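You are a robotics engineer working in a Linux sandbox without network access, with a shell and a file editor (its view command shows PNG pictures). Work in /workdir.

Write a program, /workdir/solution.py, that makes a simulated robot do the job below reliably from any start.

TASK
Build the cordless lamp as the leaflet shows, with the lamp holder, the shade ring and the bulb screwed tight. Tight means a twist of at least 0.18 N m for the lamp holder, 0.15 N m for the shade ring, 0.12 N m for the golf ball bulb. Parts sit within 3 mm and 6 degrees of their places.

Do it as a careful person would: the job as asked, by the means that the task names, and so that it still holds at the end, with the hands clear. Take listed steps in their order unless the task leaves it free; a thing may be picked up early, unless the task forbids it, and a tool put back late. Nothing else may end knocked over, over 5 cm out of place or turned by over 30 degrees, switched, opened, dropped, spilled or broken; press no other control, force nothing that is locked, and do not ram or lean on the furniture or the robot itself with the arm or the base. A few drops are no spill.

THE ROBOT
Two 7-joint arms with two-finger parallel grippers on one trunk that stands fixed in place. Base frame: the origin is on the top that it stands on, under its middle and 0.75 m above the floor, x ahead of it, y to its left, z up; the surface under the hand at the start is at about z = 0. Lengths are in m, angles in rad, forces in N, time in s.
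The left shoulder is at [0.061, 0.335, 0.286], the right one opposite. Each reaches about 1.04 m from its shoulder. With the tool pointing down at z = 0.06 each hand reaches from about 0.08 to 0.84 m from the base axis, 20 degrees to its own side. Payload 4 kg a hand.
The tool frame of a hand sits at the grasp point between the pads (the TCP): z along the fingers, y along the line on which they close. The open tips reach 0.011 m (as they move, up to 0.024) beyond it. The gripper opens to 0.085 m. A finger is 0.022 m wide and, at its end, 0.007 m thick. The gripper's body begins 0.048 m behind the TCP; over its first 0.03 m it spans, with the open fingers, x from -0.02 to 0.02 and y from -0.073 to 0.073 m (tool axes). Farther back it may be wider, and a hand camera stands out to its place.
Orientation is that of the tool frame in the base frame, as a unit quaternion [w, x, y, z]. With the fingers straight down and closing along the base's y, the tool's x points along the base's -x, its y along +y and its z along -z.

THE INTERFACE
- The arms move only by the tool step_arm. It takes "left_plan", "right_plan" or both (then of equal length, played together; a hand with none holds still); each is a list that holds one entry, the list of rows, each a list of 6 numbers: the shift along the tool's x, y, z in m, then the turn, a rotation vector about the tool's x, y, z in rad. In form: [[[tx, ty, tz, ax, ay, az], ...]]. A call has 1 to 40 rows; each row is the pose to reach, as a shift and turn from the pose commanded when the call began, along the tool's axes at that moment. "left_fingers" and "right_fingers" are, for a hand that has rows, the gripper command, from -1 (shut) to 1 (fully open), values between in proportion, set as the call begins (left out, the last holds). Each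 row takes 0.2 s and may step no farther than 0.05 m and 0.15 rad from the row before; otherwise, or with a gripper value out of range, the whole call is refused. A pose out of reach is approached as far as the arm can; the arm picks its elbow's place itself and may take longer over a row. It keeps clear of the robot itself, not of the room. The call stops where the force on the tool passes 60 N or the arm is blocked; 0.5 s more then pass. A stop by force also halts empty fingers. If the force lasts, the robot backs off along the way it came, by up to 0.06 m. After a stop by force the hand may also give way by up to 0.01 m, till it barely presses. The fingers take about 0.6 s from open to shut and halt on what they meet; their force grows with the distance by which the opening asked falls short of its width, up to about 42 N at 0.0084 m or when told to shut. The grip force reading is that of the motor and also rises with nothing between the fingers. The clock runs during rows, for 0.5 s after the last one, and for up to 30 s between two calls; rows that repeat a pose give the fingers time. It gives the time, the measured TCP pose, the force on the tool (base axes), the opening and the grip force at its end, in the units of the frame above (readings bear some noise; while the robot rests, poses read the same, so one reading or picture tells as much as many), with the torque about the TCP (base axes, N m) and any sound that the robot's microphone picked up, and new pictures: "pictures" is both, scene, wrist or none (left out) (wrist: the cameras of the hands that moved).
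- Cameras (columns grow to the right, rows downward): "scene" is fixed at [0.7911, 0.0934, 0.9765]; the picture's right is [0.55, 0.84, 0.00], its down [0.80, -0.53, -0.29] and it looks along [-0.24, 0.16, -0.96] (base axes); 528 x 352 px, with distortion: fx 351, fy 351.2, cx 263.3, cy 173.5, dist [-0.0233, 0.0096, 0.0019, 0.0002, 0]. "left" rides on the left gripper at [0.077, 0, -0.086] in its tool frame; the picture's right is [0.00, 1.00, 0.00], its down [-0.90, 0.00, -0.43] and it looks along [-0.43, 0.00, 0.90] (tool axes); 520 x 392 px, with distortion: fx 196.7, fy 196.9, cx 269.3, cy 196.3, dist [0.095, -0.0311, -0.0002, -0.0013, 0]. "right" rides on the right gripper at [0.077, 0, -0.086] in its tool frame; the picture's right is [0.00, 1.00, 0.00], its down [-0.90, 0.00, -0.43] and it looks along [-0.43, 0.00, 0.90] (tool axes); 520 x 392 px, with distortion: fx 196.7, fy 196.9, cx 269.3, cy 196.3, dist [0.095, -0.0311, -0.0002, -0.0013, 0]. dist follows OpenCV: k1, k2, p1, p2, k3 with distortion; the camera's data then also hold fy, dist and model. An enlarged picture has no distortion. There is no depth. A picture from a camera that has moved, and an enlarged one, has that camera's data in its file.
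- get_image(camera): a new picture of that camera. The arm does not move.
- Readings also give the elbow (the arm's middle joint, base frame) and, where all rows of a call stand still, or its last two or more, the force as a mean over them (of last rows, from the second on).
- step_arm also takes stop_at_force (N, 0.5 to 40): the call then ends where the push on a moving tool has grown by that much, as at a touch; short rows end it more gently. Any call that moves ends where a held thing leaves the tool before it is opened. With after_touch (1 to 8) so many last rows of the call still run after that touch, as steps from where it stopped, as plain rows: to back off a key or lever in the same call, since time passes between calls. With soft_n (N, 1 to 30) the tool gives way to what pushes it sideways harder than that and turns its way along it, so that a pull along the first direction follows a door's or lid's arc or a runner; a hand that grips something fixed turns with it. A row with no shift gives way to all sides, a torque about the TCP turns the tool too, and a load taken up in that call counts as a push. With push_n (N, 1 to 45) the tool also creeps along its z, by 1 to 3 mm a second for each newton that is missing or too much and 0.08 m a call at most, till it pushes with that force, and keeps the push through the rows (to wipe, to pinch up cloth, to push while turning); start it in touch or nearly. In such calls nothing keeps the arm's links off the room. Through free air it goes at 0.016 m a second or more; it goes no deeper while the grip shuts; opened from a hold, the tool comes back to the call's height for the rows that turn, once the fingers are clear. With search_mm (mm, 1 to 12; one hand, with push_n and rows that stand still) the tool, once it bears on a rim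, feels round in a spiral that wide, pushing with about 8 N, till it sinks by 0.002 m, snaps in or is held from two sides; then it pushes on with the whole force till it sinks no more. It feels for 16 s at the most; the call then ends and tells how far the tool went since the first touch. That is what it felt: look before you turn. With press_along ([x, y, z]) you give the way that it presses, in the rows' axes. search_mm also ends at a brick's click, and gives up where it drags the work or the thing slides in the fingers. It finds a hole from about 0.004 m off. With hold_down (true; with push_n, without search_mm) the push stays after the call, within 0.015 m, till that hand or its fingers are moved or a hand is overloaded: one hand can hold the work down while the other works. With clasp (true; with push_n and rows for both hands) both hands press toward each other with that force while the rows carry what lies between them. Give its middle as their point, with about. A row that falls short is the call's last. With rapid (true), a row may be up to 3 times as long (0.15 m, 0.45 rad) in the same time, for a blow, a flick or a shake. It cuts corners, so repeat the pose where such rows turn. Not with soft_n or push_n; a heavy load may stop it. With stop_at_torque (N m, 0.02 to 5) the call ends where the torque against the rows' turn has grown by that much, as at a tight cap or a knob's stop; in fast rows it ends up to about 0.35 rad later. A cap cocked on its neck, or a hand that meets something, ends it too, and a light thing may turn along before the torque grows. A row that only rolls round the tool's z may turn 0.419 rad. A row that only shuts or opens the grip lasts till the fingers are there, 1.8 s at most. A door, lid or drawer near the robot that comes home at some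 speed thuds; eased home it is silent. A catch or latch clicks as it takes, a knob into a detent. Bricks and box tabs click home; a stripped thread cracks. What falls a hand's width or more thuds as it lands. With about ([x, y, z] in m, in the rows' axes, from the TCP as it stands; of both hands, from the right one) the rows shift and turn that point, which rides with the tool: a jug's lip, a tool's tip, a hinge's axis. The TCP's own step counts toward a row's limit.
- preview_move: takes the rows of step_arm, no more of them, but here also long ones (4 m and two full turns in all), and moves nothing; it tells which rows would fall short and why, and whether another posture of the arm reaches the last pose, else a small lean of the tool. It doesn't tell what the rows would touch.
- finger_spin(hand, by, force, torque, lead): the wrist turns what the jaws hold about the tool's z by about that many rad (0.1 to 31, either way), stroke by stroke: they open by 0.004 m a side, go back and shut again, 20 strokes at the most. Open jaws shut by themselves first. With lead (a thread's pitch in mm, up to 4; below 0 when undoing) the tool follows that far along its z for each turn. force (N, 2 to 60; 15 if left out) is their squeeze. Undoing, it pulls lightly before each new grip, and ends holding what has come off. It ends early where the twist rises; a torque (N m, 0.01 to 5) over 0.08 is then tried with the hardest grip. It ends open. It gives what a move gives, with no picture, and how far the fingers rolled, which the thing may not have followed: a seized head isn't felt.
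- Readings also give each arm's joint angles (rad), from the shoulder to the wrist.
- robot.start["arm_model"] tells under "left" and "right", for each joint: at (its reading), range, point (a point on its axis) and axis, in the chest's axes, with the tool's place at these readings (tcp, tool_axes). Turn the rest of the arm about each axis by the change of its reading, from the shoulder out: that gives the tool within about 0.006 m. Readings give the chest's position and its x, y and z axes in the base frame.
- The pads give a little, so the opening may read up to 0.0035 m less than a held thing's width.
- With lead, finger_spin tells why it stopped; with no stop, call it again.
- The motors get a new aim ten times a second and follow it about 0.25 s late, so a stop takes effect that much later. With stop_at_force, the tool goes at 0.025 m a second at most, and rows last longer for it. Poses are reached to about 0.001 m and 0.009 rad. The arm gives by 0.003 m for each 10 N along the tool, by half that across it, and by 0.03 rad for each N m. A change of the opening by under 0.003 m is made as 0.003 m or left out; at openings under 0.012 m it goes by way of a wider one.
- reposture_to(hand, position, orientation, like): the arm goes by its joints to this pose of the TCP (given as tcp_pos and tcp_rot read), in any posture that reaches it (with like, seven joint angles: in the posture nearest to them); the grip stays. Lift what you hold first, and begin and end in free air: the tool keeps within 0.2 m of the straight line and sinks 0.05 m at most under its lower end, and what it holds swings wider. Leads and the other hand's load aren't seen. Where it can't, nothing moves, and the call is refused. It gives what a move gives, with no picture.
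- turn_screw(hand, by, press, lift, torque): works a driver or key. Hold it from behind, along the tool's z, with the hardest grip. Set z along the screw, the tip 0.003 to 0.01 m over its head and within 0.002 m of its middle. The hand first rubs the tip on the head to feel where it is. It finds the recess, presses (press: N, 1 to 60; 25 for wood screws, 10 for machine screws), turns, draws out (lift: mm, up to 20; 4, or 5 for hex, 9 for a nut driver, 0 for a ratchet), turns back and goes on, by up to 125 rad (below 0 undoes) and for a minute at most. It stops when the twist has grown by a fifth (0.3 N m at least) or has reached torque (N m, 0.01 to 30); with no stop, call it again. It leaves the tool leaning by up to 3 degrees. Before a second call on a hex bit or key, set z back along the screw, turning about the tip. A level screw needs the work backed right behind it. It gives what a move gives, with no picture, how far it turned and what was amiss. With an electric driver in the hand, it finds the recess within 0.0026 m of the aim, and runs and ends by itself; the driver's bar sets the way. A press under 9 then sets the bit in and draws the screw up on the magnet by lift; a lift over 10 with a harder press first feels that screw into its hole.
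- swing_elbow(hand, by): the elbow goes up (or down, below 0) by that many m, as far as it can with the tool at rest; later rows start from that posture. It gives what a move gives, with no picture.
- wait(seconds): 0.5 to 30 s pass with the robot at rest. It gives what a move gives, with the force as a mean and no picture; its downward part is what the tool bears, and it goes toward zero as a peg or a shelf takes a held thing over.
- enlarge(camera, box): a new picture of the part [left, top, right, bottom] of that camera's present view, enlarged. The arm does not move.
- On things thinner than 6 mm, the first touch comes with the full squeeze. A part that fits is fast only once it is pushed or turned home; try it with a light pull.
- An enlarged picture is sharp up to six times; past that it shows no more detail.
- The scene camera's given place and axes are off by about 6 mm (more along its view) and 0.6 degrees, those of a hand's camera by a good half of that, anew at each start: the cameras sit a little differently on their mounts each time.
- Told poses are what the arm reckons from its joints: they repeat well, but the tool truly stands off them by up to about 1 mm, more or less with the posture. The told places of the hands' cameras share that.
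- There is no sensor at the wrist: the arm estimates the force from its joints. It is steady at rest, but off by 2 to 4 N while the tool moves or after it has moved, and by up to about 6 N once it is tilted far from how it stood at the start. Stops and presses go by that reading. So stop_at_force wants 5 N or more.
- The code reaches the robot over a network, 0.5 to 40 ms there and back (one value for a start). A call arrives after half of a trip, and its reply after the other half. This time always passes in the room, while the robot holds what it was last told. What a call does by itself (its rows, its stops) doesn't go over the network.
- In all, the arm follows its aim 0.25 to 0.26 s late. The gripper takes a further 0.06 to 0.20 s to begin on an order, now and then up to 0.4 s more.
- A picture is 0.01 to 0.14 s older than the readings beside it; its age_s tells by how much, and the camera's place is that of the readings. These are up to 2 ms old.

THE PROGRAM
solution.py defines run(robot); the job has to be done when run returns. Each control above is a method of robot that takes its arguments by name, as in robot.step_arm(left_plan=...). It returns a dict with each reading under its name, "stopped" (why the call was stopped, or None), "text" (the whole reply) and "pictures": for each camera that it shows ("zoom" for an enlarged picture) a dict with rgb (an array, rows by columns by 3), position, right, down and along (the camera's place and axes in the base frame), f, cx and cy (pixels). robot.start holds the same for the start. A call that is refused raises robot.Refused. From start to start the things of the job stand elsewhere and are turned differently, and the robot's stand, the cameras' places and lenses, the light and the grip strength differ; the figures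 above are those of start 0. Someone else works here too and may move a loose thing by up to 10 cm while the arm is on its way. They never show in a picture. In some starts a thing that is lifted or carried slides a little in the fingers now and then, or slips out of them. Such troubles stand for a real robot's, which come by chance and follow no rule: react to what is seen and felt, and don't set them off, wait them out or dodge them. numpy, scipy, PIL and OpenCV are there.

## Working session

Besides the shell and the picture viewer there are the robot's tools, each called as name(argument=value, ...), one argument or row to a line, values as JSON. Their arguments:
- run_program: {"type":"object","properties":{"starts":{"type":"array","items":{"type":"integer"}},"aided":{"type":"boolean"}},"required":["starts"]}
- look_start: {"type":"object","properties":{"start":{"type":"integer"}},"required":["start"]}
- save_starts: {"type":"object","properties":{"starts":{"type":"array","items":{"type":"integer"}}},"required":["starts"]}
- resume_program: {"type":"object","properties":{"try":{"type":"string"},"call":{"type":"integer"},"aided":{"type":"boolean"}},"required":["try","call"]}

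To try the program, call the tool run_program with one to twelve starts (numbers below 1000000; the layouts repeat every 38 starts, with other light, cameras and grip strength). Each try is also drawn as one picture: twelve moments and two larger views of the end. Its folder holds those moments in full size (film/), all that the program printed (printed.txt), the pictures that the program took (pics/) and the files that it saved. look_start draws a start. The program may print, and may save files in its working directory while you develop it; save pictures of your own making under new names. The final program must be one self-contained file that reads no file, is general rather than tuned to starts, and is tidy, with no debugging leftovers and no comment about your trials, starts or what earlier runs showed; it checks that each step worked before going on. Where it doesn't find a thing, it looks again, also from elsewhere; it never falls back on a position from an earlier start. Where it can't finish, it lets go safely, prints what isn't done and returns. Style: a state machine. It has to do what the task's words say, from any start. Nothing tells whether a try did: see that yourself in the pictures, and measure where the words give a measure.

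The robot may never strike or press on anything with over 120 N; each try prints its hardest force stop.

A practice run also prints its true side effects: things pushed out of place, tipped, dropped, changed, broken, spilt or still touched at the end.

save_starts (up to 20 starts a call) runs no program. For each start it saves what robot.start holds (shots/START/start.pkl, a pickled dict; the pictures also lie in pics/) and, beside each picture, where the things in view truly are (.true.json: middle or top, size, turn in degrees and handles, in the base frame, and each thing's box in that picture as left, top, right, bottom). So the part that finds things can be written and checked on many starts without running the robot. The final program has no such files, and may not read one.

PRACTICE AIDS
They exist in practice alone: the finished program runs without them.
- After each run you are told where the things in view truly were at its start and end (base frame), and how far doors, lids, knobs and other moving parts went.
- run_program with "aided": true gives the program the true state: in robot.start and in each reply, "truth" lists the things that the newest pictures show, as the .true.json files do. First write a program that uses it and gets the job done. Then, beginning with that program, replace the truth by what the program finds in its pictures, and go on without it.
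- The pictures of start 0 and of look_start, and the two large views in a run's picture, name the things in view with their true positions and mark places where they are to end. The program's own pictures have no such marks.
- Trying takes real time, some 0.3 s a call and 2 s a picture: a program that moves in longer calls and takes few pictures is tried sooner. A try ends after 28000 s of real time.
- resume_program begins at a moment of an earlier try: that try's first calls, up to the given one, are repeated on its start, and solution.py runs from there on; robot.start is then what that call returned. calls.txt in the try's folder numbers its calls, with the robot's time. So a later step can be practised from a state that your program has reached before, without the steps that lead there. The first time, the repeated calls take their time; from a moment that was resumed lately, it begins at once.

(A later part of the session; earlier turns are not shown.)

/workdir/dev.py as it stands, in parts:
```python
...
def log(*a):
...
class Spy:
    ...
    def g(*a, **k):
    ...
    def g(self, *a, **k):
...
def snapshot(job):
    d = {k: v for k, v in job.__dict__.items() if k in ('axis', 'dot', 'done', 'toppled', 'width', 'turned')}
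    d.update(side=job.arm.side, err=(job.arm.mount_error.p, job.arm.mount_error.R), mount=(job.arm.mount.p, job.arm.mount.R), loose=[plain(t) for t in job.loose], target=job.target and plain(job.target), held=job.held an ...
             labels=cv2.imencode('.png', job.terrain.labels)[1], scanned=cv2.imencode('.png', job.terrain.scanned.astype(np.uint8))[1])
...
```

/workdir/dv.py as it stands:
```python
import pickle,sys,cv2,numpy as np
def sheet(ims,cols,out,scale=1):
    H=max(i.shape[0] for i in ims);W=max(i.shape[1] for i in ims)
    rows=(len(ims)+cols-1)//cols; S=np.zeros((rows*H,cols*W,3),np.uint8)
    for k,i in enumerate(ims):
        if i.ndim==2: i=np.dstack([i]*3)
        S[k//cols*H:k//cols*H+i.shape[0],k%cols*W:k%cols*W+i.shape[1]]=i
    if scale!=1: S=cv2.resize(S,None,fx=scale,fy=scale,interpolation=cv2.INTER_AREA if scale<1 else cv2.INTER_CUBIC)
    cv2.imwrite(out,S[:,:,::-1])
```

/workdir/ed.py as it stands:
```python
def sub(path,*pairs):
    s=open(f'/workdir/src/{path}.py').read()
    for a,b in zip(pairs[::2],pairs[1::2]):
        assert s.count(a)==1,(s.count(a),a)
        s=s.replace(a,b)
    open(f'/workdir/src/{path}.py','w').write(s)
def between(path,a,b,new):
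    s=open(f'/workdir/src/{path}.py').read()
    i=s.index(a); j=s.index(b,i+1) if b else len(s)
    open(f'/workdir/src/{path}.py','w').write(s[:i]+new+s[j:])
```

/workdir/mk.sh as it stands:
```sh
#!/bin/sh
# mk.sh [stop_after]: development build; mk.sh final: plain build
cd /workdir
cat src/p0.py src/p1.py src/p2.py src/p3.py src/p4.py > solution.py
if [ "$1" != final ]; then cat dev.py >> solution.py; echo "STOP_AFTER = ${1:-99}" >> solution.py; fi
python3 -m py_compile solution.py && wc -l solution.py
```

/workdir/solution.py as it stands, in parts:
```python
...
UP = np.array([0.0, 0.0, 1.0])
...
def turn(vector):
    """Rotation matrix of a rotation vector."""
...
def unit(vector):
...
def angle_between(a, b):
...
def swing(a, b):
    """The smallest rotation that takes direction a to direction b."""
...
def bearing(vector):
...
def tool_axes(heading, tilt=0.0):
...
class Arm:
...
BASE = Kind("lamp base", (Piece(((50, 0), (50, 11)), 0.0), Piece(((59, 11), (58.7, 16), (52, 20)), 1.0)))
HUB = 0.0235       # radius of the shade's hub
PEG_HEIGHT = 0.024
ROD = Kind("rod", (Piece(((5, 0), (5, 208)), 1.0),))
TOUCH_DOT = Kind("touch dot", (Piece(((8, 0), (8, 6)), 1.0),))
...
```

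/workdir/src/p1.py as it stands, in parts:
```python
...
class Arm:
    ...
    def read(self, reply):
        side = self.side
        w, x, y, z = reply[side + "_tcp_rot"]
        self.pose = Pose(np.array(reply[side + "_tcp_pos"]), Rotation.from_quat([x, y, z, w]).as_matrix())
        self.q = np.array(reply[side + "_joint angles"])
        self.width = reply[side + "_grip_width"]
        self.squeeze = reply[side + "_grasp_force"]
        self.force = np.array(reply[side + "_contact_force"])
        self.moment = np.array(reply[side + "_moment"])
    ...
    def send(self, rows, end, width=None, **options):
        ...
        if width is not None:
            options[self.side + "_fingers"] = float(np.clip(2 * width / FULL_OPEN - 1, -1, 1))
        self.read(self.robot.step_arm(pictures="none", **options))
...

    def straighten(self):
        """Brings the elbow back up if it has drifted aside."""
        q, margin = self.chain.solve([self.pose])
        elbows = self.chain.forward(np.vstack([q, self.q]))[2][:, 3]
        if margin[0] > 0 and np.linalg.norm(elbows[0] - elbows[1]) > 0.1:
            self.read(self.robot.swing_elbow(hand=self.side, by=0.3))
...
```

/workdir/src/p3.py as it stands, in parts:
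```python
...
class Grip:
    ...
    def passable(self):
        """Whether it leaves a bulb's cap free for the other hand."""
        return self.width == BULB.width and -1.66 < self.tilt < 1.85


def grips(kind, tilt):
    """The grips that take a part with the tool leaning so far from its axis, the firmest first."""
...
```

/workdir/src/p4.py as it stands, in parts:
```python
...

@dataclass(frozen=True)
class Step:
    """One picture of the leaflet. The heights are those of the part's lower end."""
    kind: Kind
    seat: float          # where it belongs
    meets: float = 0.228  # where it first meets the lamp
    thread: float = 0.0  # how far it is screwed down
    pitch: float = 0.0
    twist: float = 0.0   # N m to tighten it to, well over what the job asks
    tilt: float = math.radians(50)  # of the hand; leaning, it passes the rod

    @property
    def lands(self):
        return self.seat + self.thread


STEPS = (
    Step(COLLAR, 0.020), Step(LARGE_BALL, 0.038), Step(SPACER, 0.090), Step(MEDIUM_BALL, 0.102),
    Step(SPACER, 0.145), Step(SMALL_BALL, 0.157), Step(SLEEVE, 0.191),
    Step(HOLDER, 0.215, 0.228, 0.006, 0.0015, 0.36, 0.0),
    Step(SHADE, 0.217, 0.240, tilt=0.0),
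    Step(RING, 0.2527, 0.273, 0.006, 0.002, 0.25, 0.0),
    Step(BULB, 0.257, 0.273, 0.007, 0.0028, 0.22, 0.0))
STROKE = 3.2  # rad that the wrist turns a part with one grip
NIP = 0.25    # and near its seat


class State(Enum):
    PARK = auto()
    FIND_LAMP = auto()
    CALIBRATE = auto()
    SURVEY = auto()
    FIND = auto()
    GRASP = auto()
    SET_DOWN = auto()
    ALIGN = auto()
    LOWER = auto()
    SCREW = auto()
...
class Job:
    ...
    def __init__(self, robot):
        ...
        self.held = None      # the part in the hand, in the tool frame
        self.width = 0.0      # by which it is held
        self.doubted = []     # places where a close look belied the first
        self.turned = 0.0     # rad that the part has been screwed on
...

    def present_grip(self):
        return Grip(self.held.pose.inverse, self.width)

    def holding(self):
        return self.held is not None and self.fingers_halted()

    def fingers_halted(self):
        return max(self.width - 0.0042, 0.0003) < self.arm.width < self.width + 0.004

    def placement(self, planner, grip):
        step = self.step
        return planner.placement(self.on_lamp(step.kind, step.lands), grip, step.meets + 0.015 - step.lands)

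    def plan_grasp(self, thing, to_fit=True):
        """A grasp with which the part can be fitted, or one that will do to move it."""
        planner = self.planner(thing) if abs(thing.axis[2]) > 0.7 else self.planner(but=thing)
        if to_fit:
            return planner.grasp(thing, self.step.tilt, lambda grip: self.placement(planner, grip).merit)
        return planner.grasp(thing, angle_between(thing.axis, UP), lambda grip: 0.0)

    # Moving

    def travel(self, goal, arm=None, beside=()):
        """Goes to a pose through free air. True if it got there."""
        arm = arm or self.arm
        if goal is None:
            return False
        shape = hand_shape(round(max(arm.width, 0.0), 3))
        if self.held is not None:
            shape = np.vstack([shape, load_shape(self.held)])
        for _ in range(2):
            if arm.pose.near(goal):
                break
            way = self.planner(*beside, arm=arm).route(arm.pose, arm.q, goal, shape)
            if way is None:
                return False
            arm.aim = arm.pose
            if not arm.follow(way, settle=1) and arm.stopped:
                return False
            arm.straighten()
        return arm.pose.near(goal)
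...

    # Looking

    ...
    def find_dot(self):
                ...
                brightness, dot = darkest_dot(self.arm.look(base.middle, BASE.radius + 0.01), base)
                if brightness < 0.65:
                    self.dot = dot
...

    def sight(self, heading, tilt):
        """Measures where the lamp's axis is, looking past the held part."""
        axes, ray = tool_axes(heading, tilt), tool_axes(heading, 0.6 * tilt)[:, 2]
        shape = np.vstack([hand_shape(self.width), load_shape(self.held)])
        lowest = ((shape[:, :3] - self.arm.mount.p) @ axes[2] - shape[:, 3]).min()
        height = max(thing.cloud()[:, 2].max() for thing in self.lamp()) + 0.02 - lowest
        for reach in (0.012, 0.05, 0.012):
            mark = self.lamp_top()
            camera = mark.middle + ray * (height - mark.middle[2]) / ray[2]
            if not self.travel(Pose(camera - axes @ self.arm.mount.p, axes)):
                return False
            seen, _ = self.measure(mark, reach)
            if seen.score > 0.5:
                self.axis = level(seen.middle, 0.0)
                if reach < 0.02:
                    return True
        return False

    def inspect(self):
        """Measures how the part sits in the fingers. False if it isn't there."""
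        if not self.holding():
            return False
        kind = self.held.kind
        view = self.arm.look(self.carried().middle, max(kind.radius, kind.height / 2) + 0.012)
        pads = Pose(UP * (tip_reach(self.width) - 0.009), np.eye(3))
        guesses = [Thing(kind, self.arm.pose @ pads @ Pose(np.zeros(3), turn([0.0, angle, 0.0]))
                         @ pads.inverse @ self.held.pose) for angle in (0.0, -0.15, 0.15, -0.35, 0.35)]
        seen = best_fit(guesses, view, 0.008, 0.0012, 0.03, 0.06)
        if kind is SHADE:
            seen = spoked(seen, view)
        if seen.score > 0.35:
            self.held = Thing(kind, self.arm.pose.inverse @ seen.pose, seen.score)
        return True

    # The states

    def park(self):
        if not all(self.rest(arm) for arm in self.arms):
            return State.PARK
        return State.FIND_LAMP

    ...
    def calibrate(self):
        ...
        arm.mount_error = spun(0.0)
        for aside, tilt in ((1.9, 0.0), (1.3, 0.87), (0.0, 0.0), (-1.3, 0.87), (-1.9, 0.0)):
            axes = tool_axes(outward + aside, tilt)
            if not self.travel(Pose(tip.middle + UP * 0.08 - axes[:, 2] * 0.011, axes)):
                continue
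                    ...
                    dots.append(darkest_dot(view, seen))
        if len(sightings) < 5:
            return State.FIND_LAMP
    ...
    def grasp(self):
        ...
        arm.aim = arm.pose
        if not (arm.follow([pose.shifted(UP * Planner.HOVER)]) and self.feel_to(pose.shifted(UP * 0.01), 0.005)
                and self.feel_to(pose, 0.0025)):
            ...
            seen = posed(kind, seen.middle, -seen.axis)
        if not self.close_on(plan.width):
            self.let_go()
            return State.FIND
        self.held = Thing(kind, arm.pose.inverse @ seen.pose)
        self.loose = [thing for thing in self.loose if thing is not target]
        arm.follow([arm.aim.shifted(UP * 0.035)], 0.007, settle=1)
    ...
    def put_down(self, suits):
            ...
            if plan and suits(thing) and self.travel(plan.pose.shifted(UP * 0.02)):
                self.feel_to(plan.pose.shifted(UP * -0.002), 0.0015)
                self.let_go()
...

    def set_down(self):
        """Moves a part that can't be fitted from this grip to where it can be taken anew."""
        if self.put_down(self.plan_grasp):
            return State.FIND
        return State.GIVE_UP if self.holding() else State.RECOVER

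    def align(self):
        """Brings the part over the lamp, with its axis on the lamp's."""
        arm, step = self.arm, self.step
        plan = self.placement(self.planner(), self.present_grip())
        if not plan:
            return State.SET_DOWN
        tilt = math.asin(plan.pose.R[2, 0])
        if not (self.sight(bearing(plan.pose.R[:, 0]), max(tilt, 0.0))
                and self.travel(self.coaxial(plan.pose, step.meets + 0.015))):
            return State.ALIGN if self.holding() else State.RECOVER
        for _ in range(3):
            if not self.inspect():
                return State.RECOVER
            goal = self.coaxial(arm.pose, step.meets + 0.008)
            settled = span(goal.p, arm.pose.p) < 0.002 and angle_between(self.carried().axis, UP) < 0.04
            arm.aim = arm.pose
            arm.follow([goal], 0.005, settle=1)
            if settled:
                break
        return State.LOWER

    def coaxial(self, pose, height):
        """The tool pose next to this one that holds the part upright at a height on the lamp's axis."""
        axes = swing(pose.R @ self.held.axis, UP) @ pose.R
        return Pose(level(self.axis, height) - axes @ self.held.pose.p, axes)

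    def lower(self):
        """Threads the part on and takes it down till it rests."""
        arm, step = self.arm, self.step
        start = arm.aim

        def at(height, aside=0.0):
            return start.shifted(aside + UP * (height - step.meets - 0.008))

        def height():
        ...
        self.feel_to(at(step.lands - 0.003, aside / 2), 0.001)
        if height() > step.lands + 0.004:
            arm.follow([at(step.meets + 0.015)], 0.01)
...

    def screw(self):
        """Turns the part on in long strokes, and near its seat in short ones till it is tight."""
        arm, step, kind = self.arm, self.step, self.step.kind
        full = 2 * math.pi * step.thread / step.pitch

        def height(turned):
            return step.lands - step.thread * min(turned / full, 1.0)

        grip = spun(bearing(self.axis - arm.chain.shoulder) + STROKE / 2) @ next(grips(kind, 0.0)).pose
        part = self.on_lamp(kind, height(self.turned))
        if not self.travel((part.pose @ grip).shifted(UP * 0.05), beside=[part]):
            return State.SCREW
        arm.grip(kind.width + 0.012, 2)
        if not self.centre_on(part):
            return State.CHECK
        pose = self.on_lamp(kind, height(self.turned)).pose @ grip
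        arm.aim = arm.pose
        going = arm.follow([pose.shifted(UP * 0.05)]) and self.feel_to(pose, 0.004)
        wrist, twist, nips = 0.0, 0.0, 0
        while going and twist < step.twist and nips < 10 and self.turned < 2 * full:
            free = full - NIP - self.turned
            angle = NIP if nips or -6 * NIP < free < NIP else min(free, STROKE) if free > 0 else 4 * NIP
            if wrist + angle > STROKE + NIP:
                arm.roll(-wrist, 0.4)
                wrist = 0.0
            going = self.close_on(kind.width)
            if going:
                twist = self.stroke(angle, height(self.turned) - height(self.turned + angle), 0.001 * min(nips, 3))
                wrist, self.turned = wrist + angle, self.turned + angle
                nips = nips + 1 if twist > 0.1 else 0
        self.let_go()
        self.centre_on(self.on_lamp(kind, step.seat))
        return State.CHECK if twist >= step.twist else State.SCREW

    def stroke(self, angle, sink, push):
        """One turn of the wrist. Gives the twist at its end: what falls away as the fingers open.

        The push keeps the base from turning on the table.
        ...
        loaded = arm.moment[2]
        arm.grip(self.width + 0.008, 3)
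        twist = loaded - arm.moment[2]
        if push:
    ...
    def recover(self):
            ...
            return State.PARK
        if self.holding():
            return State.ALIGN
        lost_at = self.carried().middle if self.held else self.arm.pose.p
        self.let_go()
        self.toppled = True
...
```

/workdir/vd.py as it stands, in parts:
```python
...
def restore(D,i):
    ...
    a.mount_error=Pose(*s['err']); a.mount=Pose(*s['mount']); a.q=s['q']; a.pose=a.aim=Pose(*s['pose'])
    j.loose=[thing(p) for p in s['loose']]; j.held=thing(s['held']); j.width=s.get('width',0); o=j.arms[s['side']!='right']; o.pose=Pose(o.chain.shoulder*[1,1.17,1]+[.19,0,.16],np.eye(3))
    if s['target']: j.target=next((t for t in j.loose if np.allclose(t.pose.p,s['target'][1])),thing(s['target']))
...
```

```bash
cd /workdir && python3 - <<'E'
from ed import *
import re
sub('p3','-1.66 < self.tilt < 1.85','abs(self.tilt) < 1.85')
between('p4','@dataclass(frozen=True)\nclass Step','class State','''@dataclass(frozen=True)
class Step:
    """One picture of the leaflet. The heights are those of the part's lower end."""
    kind: Kind
    seat: float                     # where it belongs
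    meets: float = 0.228            # where it first meets the lamp
    thread: float = 0.0             # how far it is screwed down
    pitch: float = 0.0
    twist: float = 0.0              # N m that count as tight
    reserve: float = 0.0            # N m more, to hold against the twist of later parts
    tilt: float = math.radians(50)  # of the hand; leaning, it passes the rod
    squeeze: float = 0.01           # how much narrower than the part the fingers are told to shut

    @property
    def lands(self):
        return self.seat + self.thread


STEPS = (
    Step(COLLAR, 0.020), Step(LARGE_BALL, 0.038), Step(SPACER, 0.090), Step(MEDIUM_BALL, 0.102),
    Step(SPACER, 0.145), Step(SMALL_BALL, 0.157), Step(SLEEVE, 0.191),
    Step(HOLDER, 0.215, thread=0.006, pitch=0.0015, twist=0.18, reserve=0.16, tilt=0.0),
    Step(SHADE, 0.217, 0.240, tilt=0.0),
    Step(RING, 0.2527, 0.273, thread=0.006, pitch=0.002, twist=0.15, tilt=0.0),
    Step(BULB, 0.257, 0.273, thread=0.007, pitch=0.0028, twist=0.12, tilt=0.0, squeeze=0.006))
STROKE = 3.2        # rad that the wrist turns a part with one grip
NIP = 0.25          # and near its seat
TWIST_DOUBT = 0.1   # N m that a reading of the twist may be off
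MEETING = np.array([0.59, 0.05, 0.46])  # where the hands meet when the left one does the work


''')
sub('p4','''    SET_DOWN = auto()
''','''    SET_DOWN = auto()
    REGRIP = auto()
''','''        self.width = 0.0      # by which it is held
''','''        self.taken = None     # and how it sat there at first
''')
between('p4','    def present_grip','    # Looking','''    def present_grip(self):
        return Grip(self.held.pose.inverse, self.arm.gauge)

    def holding(self):
        return self.held is not None and self.arm.gripping()

    def placement(self, planner, grip):
        step = self.step
        return planner.placement(self.on_lamp(step.kind, step.lands), grip, step.meets + 0.015 - step.lands)

    def plan_grasp(self, thing, to_fit=True):
        """A grasp with which the part can be fitted, or one that will do to move it."""
        planner = self.planner(thing) if abs(thing.axis[2]) > 0.7 else self.planner(but=thing)
        downward = angle_between(thing.axis, UP) * np.array([1, -1])
        if not to_fit:
            return planner.grasp(thing, downward, lambda grip: 0.0)
        if thing.kind is BULB:
            return planner.grasp(thing, downward, lambda grip: 0.0 if grip.passable else -np.inf)
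        return planner.grasp(thing, [self.step.tilt], lambda grip: self.placement(planner, grip).merit)

    # Moving

    def travel(self, goal, arm=None, beside=()):
        """Goes to a pose through free air. True if it got there."""
        arm = arm or self.arm
        if goal is None:
            return False
        planner, shape = self.planner(*beside, arm=arm), hand_shape(round(max(arm.width, 0.0), 3))
        if self.held is not None and arm is self.arm:
            shape = np.vstack([shape, load_shape(self.held)])
        for _ in range(2):
            if arm.pose.near(goal):
                break
            way = (planner.route(arm.pose, arm.q, goal, shape, 0.025)
                   or planner.route(arm.pose, arm.q, goal, shape, 0.006))
            if way is None:
                return False
            arm.aim = arm.pose
            if not arm.follow(way, settle=1) and arm.stopped:
                return False
            arm.straighten()
        return arm.pose.near(goal)

    def take(self, thing, width):
        """Closes the fingers on a thing. True if it is there."""
        if self.arm.close_on(width, self.step.squeeze):
            self.held = self.taken = Thing(thing.kind, self.arm.pose.inverse @ thing.pose)
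        return self.arm.gripping()

    def let_go(self):
        """Opens the fingers a little and draws the hand straight up."""
        self.arm.grip(self.arm.gauge + (0.02 if self.step.kind is SHADE else 0.008), 3)
        self.held = None
        self.arm.follow([self.arm.aim.shifted(UP * 0.04)], 0.012)

    def rest(self, arm):
        """Folds an arm over its own foot."""
        heading = math.copysign(0.3, arm.chain.shoulder[1])
        place = level(arm.chain.shoulder, 0.45) + 0.2 * turn(UP * heading)[:, 0]
        return self.travel(Pose(place, tool_axes(heading)), arm)

''')
sub('p4','if brightness < 0.65:','if brightness < 0.85:')
between('p4','    def sight(self','    # The states','''    def sight(self, heading, tilt):
        """Measures where the lamp's axis is, looking past the held part; if it isn't there, far round."""
        axes, ray = tool_axes(heading, tilt), tool_axes(heading, 0.6 * tilt)[:, 2]
        shape = np.vstack([hand_shape(self.arm.gauge), load_shape(self.held)])
        lowest = ((shape[:, :3] - self.arm.mount.p) @ axes[2] - shape[:, 3]).min()
        height = max(thing.cloud()[:, 2].max() for thing in self.lamp()) + 0.02 - lowest
        believed = self.axis
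        for wide in (False, True, False):
            top = self.lamp_top()
            camera = top.middle + ray * (height - top.middle[2]) / ray[2]
            if not self.travel(Pose(camera - axes @ self.arm.mount.p, axes)):
                break
            broadest = max(self.lamp(), key=lambda thing: thing.kind.radius)
            seen, _ = self.measure(broadest, 0.11) if wide else self.measure(top, 0.012)
            if seen.score > 0.42:
                self.axis = level(seen.middle, 0.0)
                if not wide:
                    return True
        self.axis = believed
        return False

    def inspect(self):
        """Measures how the part sits in the fingers. False if it isn't there."""
        if not self.holding():
            return False
        arm, kind = self.arm, self.held.kind
        view = arm.look(self.carried().middle, max(kind.radius, kind.height / 2) + 0.012)
        pads = Pose(UP * (tip_reach(arm.gauge) - 0.009), np.eye(3))
        guesses = [Thing(kind, arm.pose @ pads @ Pose(np.zeros(3), turn([0.0, angle, 0.0]))
                         @ pads.inverse @ self.held.pose) for angle in (0.0, -0.15, 0.15, -0.35, 0.35)]
        seen = best_fit(guesses, view, 0.008, 0.0012, 0.03, 0.12)
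        if kind is SHADE:
            seen = spoked(seen, view)
        if seen.score > 0.35:
            # One picture tells little of depth, but a part that slides in the fingers goes straight down.
            ray = unit(seen.middle - view.frame.p)
            off = (arm.pose.to_base(self.taken.middle) - seen.middle)[:2] @ ray[:2] / (ray[:2] @ ray[:2] + 0.15)
            pose = seen.pose.shifted(ray * np.clip(off, -0.003, 0.003))
            self.held = Thing(kind, arm.pose.inverse @ pose, seen.score)
        return True

''')
sub('p4','''        for aside, tilt in ((1.9, 0.0), (1.3, 0.87), (0.0, 0.0), (-1.3, 0.87), (-1.9, 0.0)):
            axes = tool_axes(outward + aside, tilt)
            if not self.travel(Pose(tip.middle + UP * 0.08 - axes[:, 2] * 0.011, axes)):''',
'''        for heading, tilt, aside in ((1.9, 0.0, 0.0), (1.3, 0.87, 0.0), (0.0, 0.0, 0.09),
                                     (0.0, 0.0, -0.09), (-1.3, 0.87, 0.0), (-1.9, 0.0, 0.0)):
            axes = tool_axes(outward + heading, tilt)
            if not self.travel(Pose(tip.middle + UP * 0.08 + axes @ [0.0, aside, -0.011], axes)):''',
'if len(sightings) < 5:','if len(sightings) < 6:',
'''        if not self.close_on(plan.width):
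            self.let_go()
            return State.FIND
        self.held = Thing(kind, arm.pose.inverse @ seen.pose)
''','''        if not self.take(seen, plan.width):
            self.let_go()
            return State.FIND
''')
between('p4','    def set_down(self','        for _ in range(3):\n            if not self.inspect','''    def set_down(self):
        """Moves a part that can't be fitted from this grip to where it can be taken anew."""
        for least in (1.0, -np.inf):
            if self.put_down(lambda thing: self.plan_grasp(thing).merit > least):
                return State.FIND
            if not self.holding():
                return State.RECOVER
        return State.GIVE_UP

    def regrip(self):
        """The other hand holds the bulb by its cap while this one moves round to the globe's top."""
        arm, grip = self.arm, self.present_grip().pose
        helper, side = self.arms[arm is self.arms[0]], np.sign(arm.chain.shoulder[1])
        meeting = posed(BULB, MEETING * [1, side, 1], [0.25, side, 0.0]).pose @ spun(-0.5 * side)
        crossed = meeting @ spun(-side * math.pi / 2)
        waiting = crossed.shifted(-0.15 * crossed.R[:, 2])
        if (self.travel(meeting @ spun(-bearing(grip.R[:, 2])) @ grip) and self.travel(waiting, helper)
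                and helper.grip(0.045, 2) and self.inspect()):
            bulb = self.carried()
            cap = Pose(bulb.at(0.011 - tip_reach(CAP_WIDTH)), swing(crossed.R[:, 2], bulb.axis) @ crossed.R)
            top = Pose(bulb.at(next(grips(BULB, 0.0)).pose.p[2]), swing(arm.pose.R[:, 2], -bulb.axis) @ arm.pose.R)
            clear = cap.shifted(-0.03 * bulb.axis)
            if helper.follow([clear], 0.02) and helper.feel_to(cap, 0.004) and helper.close_on(CAP_WIDTH, 0.006):
                arm.grip(BULB.width + 0.016, 3)
                arm.follow([top], settle=2)
                self.take(bulb, BULB.width)
            helper.grip(0.045, 3)
            helper.follow([clear, waiting], 0.015)
        self.rest(helper)
        return State.ALIGN if self.inspect() else State.RECOVER

    def align(self):
        """Brings the part over the lamp, with its axis on the lamp's."""
        arm, step, grip = self.arm, self.step, self.present_grip()
        if step.kind is BULB and (abs(grip.tilt) > 0.35 or not grip.passable):
            return State.REGRIP if grip.passable else State.SET_DOWN
        plan = self.placement(self.planner(), grip)
        if not plan:
            return State.SET_DOWN
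        if not (self.sight(bearing(plan.pose.R[:, 0]), max(grip.tilt, 0.0))
                and self.travel(self.coaxial(plan.pose, step.meets + 0.015))):
            return State.ALIGN if self.holding() else State.RECOVER
''')
sub('p4','if height() > step.lands + 0.004:','if height() > step.lands + (0.012 if step.tilt else 0.004):')
between('p4','    def screw(self','    def stroke','''    def screw(self):
        """Turns the part on in long strokes, and near its seat in short ones till it is tight."""
        arm, step, kind = self.arm, self.step, self.step.kind
        full, tight = 2 * math.pi * step.thread / step.pitch, step.twist + TWIST_DOUBT
        grip = spun(bearing(self.axis - arm.chain.shoulder) + STROKE / 2) @ next(grips(kind, 0.0)).pose

        def height(turned):
            return step.lands - step.thread * min(turned / full, 1.0)

        part = self.on_lamp(kind, height(self.turned))
        if not self.travel(grip.shifted(part.pose.p + UP * 0.05), beside=[part]):
            return State.SCREW
        arm.grip(kind.width + 0.012, 2)
        if not self.centre_on(part):
            return State.CHECK
        pose = grip.shifted(level(self.axis, height(self.turned)))
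        arm.aim = arm.pose
        going = arm.follow([pose.shifted(UP * 0.05)]) and arm.feel_to(pose, 0.004)
        wrist, reached, nips = 0.0, 0.0, 0
        while going and reached < tight + step.reserve and nips < 8 and self.turned < 2 * full:
            free = full - NIP - self.turned
            angle = NIP if nips or -6 * NIP < free < NIP else min(free, STROKE) if free > 0 else 4 * NIP
            if wrist + angle > STROKE + NIP:
                arm.roll(-wrist, 0.4)
                wrist = 0.0
            going = arm.close_on(kind.width, step.squeeze)
            if going:
                twist = self.stroke(angle, height(self.turned) - height(self.turned + angle), 0.001 * min(nips, 4))
                wrist, self.turned = wrist + angle, self.turned + angle
                nips = nips + 1 if twist > TWIST_DOUBT else 0
                if nips > 1 or self.turned > full:
                    reached = max(reached, twist)
        self.let_go()
        self.centre_on(self.on_lamp(kind, step.seat))
        return State.CHECK if reached >= tight else State.SCREW

''')
sub('p4','arm.grip(self.width + 0.008, 3)\n        twist','arm.grip(arm.gauge + 0.008, 3)\n        twist',
'''        if self.holding():
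            self.put_down(lambda thing: True)
        self.rest(self.arm)
''','''        if self.holding() and not self.put_down(lambda thing: True):
            self.arm.feel_to(self.arm.pose.shifted(UP * -self.carried().cloud()[:, 2].min()), 0.005)
            self.let_go()
        self.rest(self.arm)
''')
s=open('src/p4.py').read()
s=s.replace('self.feel_to(plan.pose','self.arm.feel_to(plan.pose').replace('self.feel_to(','arm.feel_to(')
open('src/p4.py','w').write(s)
sub('p2','''HUB = 0.0235       # radius of the shade's hub
''','''HUB = 0.0235        # radius of the shade's hub
CAP_WIDTH = 0.0132  # of the bulb
''')
d=open('dev.py').read()
d=d.replace("d.update(side=job.arm.side,","d.update(width=job.arm.gauge, side=job.arm.side,")
open('dev.py','w').write(d)
v=open('vd.py').read()
v=v.replace("j.held=thing(s['held']); j.width=s.get('width',0)","j.held=j.taken=thing(s['held']); a.gauge=a.width=s.get('width',0)")
open('vd.py','w').write(v)
E
grep -n "self.width\|self.close_on\|fingers_halted" src/p4.py; ./mk.sh; python3 -m pyflakes solution.py 2>/dev/null | head
```

```text
1805 solution.py
```

```bash
cd /workdir && cat > fake.py <<'E'
# kinematic stand-in for the robot: min-norm IK, no physics
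from vd import *
class Fake:
    Refused=RuntimeError
    def __init__(s,j): s.j=j; s.q={a.side:a.q.copy() for a in j.arms}; s.w={a.side:a.width for a in j.arms}; s.worst={'left':9,'right':9}; s.rows=0; s.log=[]
    def reply(s):
        r=dict(text='',stopped=None)
        for a in s.j.arms:
            p,R=a.chain.forward(s.q[a.side][None])[:2]; x,y,z,w=Rotation.from_matrix(R[0]).as_quat(); k=a.side
            r.update({k+'_tcp_pos':p[0],k+'_tcp_rot':[w,x,y,z],k+'_joint angles':s.q[k],k+'_grip_width':s.w[k],k+'_grasp_force':0,k+'_contact_force':[0,0,0],k+'_moment':[0,0,0]})
        return r
    def step_arm(s,**k):
        a=s.j.arms['right_plan' in k]; side=a.side; p,R=a.chain.forward(s.q[side][None])[:2]; P=Pose(p[0],R[0]); last=np.zeros(6)
        if side+'_fingers' in k: s.w[side]=max((k[side+'_fingers']+1)/2*FULL_OPEN,a.gauge-0.001)
        for row in k[side+'_plan'][0]:
            G=P@Pose(np.array(row[:3]),turn(row[3:])); q,miss=a.chain.refine(s.q[side][None],G.p[None],G.R[None],4,0.0)
            s.jump=max(getattr(s,'jump',0),abs(q[0]-s.q[side]).max()); s.q[side]=q[0]; s.worst[side]=min(s.worst[side],a.chain.margin(q)[0]); s.rows+=1
        s.log.append((side,s.q[side].round(1)))
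        return s.reply()
    def swing_elbow(s,hand,by):
        a=s.j.arms[hand=='right']; s.q[hand]=a.chain.solve([a.pose])[0][0]; s.log.append((hand,'swing')); return s.reply()
def fake(j):
    o=j.arms[j.arm is j.arms[0]]; h=math.copysign(0.3,o.chain.shoulder[1])
    o.pose=o.aim=Pose(level(o.chain.shoulder,0.45)+0.2*turn(UP*h)[:,0],tool_axes(h)); o.q=o.chain.solve([o.pose])[0][0]
    f=Fake(j); j.robot=f
    for a in j.arms: a.robot=f; a.read(f.reply()); a.aim=a.pose
    return f
E
cat > t23.py <<'E'
from fake import *
for run in sorted(glob.glob('runs/'+sys.argv[1]+'*')):
    D=load(run[5:]); I=[i for i,s in enumerate(D['snap']) if s['state']=='grasp' and s['done']==10]
    for i in I[:1]+I[1:][-1:]:
        j=restore(D,i); a=j.arm; t0=time.time(); g=j.plan_grasp(j.target)
        if not g: print(run[9:],i,'no passable grasp',bool(j.plan_grasp(j.target,False))); continue
        a.pose=g.pose.shifted(UP*0.035); a.q=a.chain.solve([a.pose])[0][0]; a.gauge=a.width=g.width
        j.held=j.taken=Thing(BULB,g.pose.inverse@j.target.pose); j.loose=[t for t in j.loose if t is not j.target]
        f=fake(j); j.inspect=lambda:True; tr=j.travel; res=[]
        j.travel=lambda *a,**k:(res.append(tr(*a,**k)),res[-1])[1]
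        tilt=math.degrees(j.present_grip().tilt)
        if abs(tilt)>20: j.regrip()
        j.measure=lambda t,r:(Thing(t.kind,t.pose,1.0),None); st=j.align()
        print(run[9:],i,a.side,'merit %.1f tilt %.0f'%(g.merit,tilt),st.name,[int(r) for r in res],{k:round(v,2) for k,v in f.worst.items()},'rows',f.rows,'jump %.2f'%f.jump,'swings',sum(isinstance(x[1],str) for x in f.log),'%.1fs'%(time.time()-t0))
E
python3 t23.py 021
```

```text
start0 57 left merit 2.1 tilt -90 LOWER [1, 1, 1, 1, 1] {'left': np.float64(0.33), 'right': np.float64(0.26)} rows 160 jump 0.17 swings 0 0.4s
start0 66 left merit 2.3 tilt 90 LOWER [1, 1, 1, 1, 1] {'left': np.float64(0.06), 'right': np.float64(0.26)} rows 168 jump 0.15 swings 0 0.4s
start1 60 left merit 2.2 tilt -90 LOWER [1, 1, 1, 1, 1] {'left': np.float64(0.32), 'right': np.float64(0.26)} rows 207 jump 0.17 swings 1 0.5s
start10 59 no passable grasp True
start12 62 no passable grasp True
start12 65 right merit 2.5 tilt -90 LOWER [1, 1, 1, 1, 1] {'left': np.float64(0.26), 'right': np.float64(0.42)} rows 184 jump 0.17 swings 0 0.4s
start2 57 left merit 1.9 tilt 90 LOWER [1, 1, 1, 1, 1] {'left': np.float64(0.05), 'right': np.float64(0.26)} rows 186 jump 0.15 swings 0 0.5s
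start2 59 left merit 1.6 tilt 75 LOWER [1, 1, 1, 1, 1] {'left': np.float64(0.09), 'right': np.float64(0.26)} rows 184 jump 0.16 swings 0 0.6s
start5 57 left merit 1.6 tilt 0 LOWER [1, 1] {'left': np.float64(0.4), 'right': 9} rows 61 jump 0.18 swings 0 0.5s
start6 60 no passable grasp False
start6 66 left merit 2.3 tilt -90 LOWER [1, 1, 1, 1, 1] {'left': np.float64(0.37), 'right': np.float64(0.26)} rows 178 jump 0.17 swings 1 0.4s
start7 65 right merit 2.0 tilt 90 LOWER [1, 1, 1, 1, 1] {'left': np.float64(0.26), 'right': np.float64(0.39)} rows 190 jump 0.17 swings 1 0.5s
start7 78 no passable grasp True
start9 57 left merit 2.3 tilt -90 LOWER [1, 1, 1, 1, 1] {'left': np.float64(0.41), 'right': np.float64(0.26)} rows 182 jump 0.19 swings 0 0.6s
start9 73 left merit 2.6 tilt 75 LOWER [1, 1, 1, 1, 1] {'left': np.float64(0.4), 'right': np.float64(0.26)} rows 159 jump 0.17 swings 0 0.5s
```

```bash
cd /workdir && cat > t24.py <<'E'
from fake import *
D=load('021_start2'); j=restore(D,57); a=j.arm; g=j.plan_grasp(j.target)
a.pose=g.pose.shifted(UP*0.035); a.q=a.chain.solve([a.pose])[0][0]; a.gauge=a.width=g.width
j.held=j.taken=Thing(BULB,g.pose.inverse@j.target.pose); f=fake(j); j.inspect=lambda:True; print(a.q); j.regrip(); j.measure=lambda t,r:(Thing(t.kind,t.pose,1.0),None); j.align()
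for x in f.log: print(*x)
ims=[]
for r,i in (('021_start10',59),('021_start12',62),('021_start6',60),('021_start7',78)):
    D=load(r); c=D['snap'][i]['call']; fs=[f for f in sorted(glob.glob(f'runs/{r}/o*scan.jpg')) if int(f.split('/o')[-1][:4])<=c]; ims.append(cv2.imread(fs[-1])[...,::-1])
sheet(ims,2,'v/a.png')
E
python3 t24.py
```

```text
[-0.75  0.59  0.01  1.9   0.06  0.6   2.44]
left [ 0.8  0.4  0.7  1.1 -0.2  1.2 -1.2]
left [ 1.   0.4  0.8  1.  -0.2  1.3 -1.7]
right [-0.3  0.5 -0.1  1.8 -1.6  1.5  1.2]
right [-0.3  0.5 -0.1  1.8 -1.6  1.5  1.2]
right [-0.1  0.5 -0.1  1.8 -1.7  1.3  1.2]
right [-0.   0.5 -0.1  1.7 -1.8  1.2  1.2]
right [-0.   0.5 -0.1  1.7 -1.8  1.2  1.2]
left [ 1.   0.4  0.8  1.  -0.2  1.3 -1.7]
left [ 0.   0.8  0.2  1.1 -1.6  2.  -0.7]
left [ 0.   0.8  0.2  1.1 -1.6  2.  -0.7]
right [-0.   0.5 -0.1  1.7 -1.8  1.2  1.2]
right [-0.3  0.5 -0.1  1.8 -1.6  1.5  1.2]
right [-0.3 -0.3  0.   1.6  0.   1.8  0. ]
left [ 0.2  0.4  0.3  1.1 -0.4  1.7  1.9]
left [ 0.2  0.3  0.2  1.2 -0.1  1.6  2.5]
left [ 0.3  0.2  0.2  1.5 -0.   1.4  2.3]
left [ 0.3  0.2  0.2  1.5 -0.   1.4  2.3]
```

View /workdir/v/a.png

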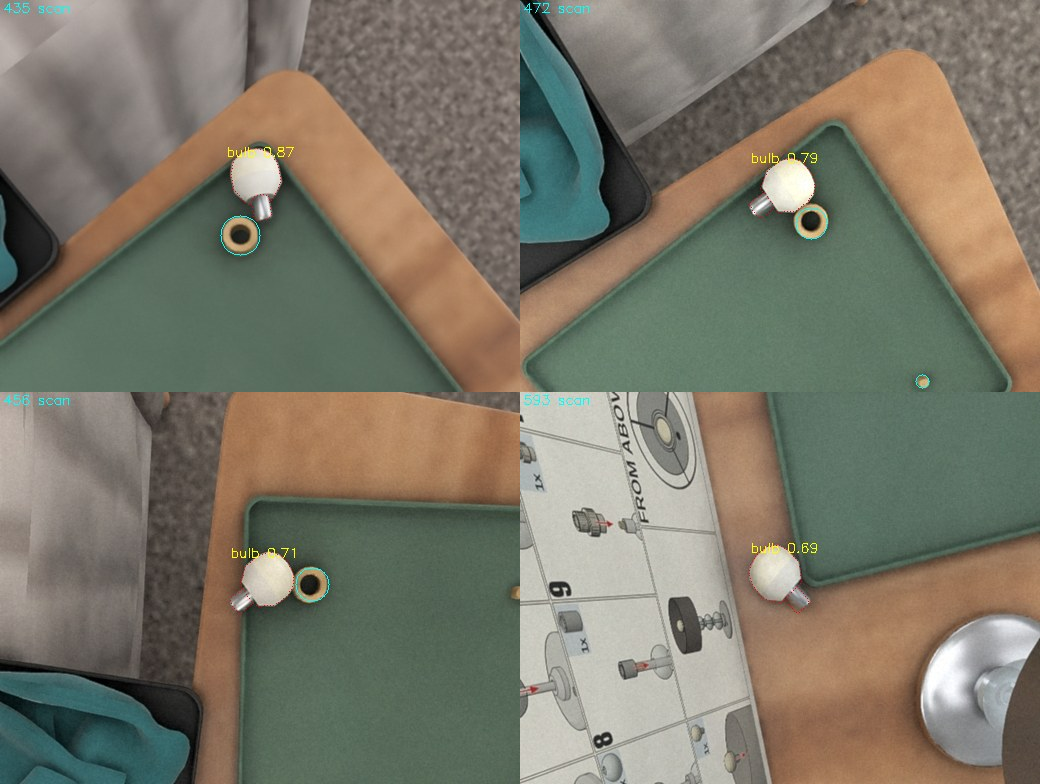

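```bash
cd /workdir && python3 - <<'E'
from ed import *
between('p3','def grips(kind','@dataclass\nclass Grasp','''# How far the finger tips pass the held spot, how far that lies above the part's waist, and the cost.
HOLDS = ((0.009, 0.0, 0.0), (0.009, 0.003, 0.4), (0.005, 0.0, 0.6),
         (0.005, 0.02, 1.2), (0.005, -0.007, 1.2), (0.002, 0.0, 2.5))


def grips(kind, tilt):
    """The grips that take a part with the tool leaning so far from its axis, the firmest first."""
    axes = tool_axes(0.0, tilt)
    along, across = abs(math.cos(tilt)) + 1e-6, abs(math.sin(tilt)) + 1e-6
    if kind is SHADE:
        places = ((0.0, 0.0789), (0.0, -0.0789))
    else:
        places = ((0.0, 0.0),) + ((0.007, 0.0), (-0.007, 0.0)) * (across < 0.1)
    for (x, y), (inset, lift, cost) in product(places, HOLDS):
        lowest = inset * along + 0.011 * across + 0.002
        highest = kind.ledge + min(inset / along, 0.011 / across)
        if lowest <= highest:
            spot = np.array([x, y, np.clip(max(kind.waist, lowest) + lift, lowest, highest)])
            yield Grip(Pose(spot - axes[:, 2] * (tip_reach(kind.width) - inset), axes), kind.width, cost + 200 * abs(x))


def end_grips(kind):
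    """The grips that take a lying part by its two ends."""
    for x, (inset, cost), way in product((0.0, 0.005, -0.005), ((0.009, 1.0), (0.005, 1.3)), (1, -1)):
        axes = tool_axes(0.0, math.pi / 2) @ turn(UP * way * math.pi / 2)
        spot = UP * kind.height / 2 - axes @ [x, 0.0, tip_reach(kind.height) - inset]
        yield Grip(Pose(spot, axes), kind.height, cost + 200 * abs(x))


''')
sub('p1','''    def straighten(self):
        """Brings the elbow back up if it has drifted aside."""''','''    def straighten(self, slack=0.1):
        """Brings the elbow back up if it has drifted aside by more than slack."""''','elbows[1]) > 0.1:','elbows[1]) > slack:')
sub('p4','''        if (self.travel(meeting @ spun(-bearing(grip.R[:, 2])) @ grip) and self.travel(waiting, helper)
                and helper.grip(0.045, 2) and self.inspect()):
''','''        there = self.travel(meeting @ spun(-bearing(grip.R[:, 2])) @ grip)
        arm.straighten(0.03)
        if there and self.travel(waiting, helper) and helper.grip(0.045, 2) and self.inspect():
''')
E
python3 t23.py 021 | cut -c1-170 | sed 's/np.float64//g'
cat > t25.py <<'E'
from fake import *
# sleeve beside the rim (start 3), set-down of the bulb (start 10), route near the leaflet (start 7)
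D=load('021_start3'); i=[i for i,s in enumerate(D['snap']) if s['state']=='grasp'][-1]; j=restore(D,i); t0=time.time(); g=j.plan_grasp(j.target); print(j.target.kind.name,g.merit,g and Grip((j.target.pose.inverse@g.pose),0).tilt,j.plan_grasp(j.target,False).merit,time.time()-t0)
for r in ('021_start10','021_start7','021_start12','021_start6'):
    D=load(r)
    for i in [i for i,s in enumerate(D['snap']) if s['state']=='set_down'][-2:]:
        j=restore(D,i); f=fake(j); t0=time.time(); print(r,i,'tilt %.0f'%math.degrees(j.present_grip().tilt),j.arm.gauge,j.set_down(),j.loose[-1].middle,j.plan_grasp(j.loose[-1]).merit,'%.1fs'%(time.time()-t0))
E
python3 t25.py
```

```text
start0 57 left merit 2.1 tilt -90 LOWER [1, 1, 1, 1, 1] {'left': (0.33), 'right': (0.26)} rows 160 jump 0.17 swings 0 0.4s
start0 66 left merit 2.3 tilt 90 LOWER [1, 1, 1, 1, 1] {'left': (0.39), 'right': (0.26)} rows 168 jump 0.17 swings 1 0.4s
start1 60 left merit 2.2 tilt -90 LOWER [1, 1, 1, 1, 1] {'left': (0.32), 'right': (0.26)} rows 207 jump 0.17 swings 1 0.5s
start10 59 no passable grasp True
start12 62 no passable grasp True
start12 65 right merit 2.5 tilt -90 LOWER [1, 1, 1, 1, 1] {'left': (0.26), 'right': (0.42)} rows 184 jump 0.17 swings 0 0.4s
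start2 57 left merit 1.9 tilt 90 LOWER [1, 1, 1, 1, 1] {'left': (0.35), 'right': (0.26)} rows 187 jump 0.17 swings 1 0.6s
start2 59 left merit 1.6 tilt 75 LOWER [1, 1, 1, 1, 1] {'left': (0.34), 'right': (0.26)} rows 184 jump 0.17 swings 1 0.7s
start5 57 left merit 1.6 tilt 0 LOWER [1, 1] {'left': (0.4), 'right': 9} rows 61 jump 0.18 swings 0 0.5s
start6 60 left merit 0.7 tilt 75 LOWER [1, 1, 1, 1, 1] {'left': (0.3), 'right': (0.26)} rows 164 jump 0.17 swings 0 0.8s
start6 66 left merit 2.3 tilt -90 LOWER [1, 1, 1, 1, 1] {'left': (0.37), 'right': (0.26)} rows 178 jump 0.17 swings 1 0.4s
start7 65 right merit 2.0 tilt 90 LOWER [1, 1, 1, 1, 1] {'left': (0.26), 'right': (0.39)} rows 190 jump 0.17 swings 1 0.5s
start7 78 no passable grasp True
start9 57 left merit 2.3 tilt -90 LOWER [1, 1, 1, 1, 1] {'left': (0.35), 'right': (0.26)} rows 182 jump 0.19 swings 1 0.6s
start9 73 left merit 2.6 tilt 75 LOWER [1, 1, 1, 1, 1] {'left': (0.4), 'right': (0.26)} rows 159 jump 0.17 swings 0 0.5s
neck sleeve 3.0355208114696284 0.8726646259971648 -0.11960249815729251 1.1034748554229736
021_start10 60 tilt 117 0.035 State.FIND [ 0.63 -0.23  0.02] 2.6737970883399247 0.2s
021_start7 66 tilt 89 0.035 State.FIND [ 0.55 -0.15  0.02] 2.7 0.1s
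021_start7 79 tilt 132 0.05 State.FIND [ 0.51 -0.07  0.02] 2.7 0.2s
021_start12 63 tilt -17 0.05 State.FIND [ 0.55 -0.19  0.02] 2.7 0.1s
021_start6 64 tilt 63 0.035 State.FIND [0.39 0.49 0.02] 2.417706330781908 0.2s
```

```bash
cd /workdir && ./mk.sh
```

```text
1811 solution.py
```

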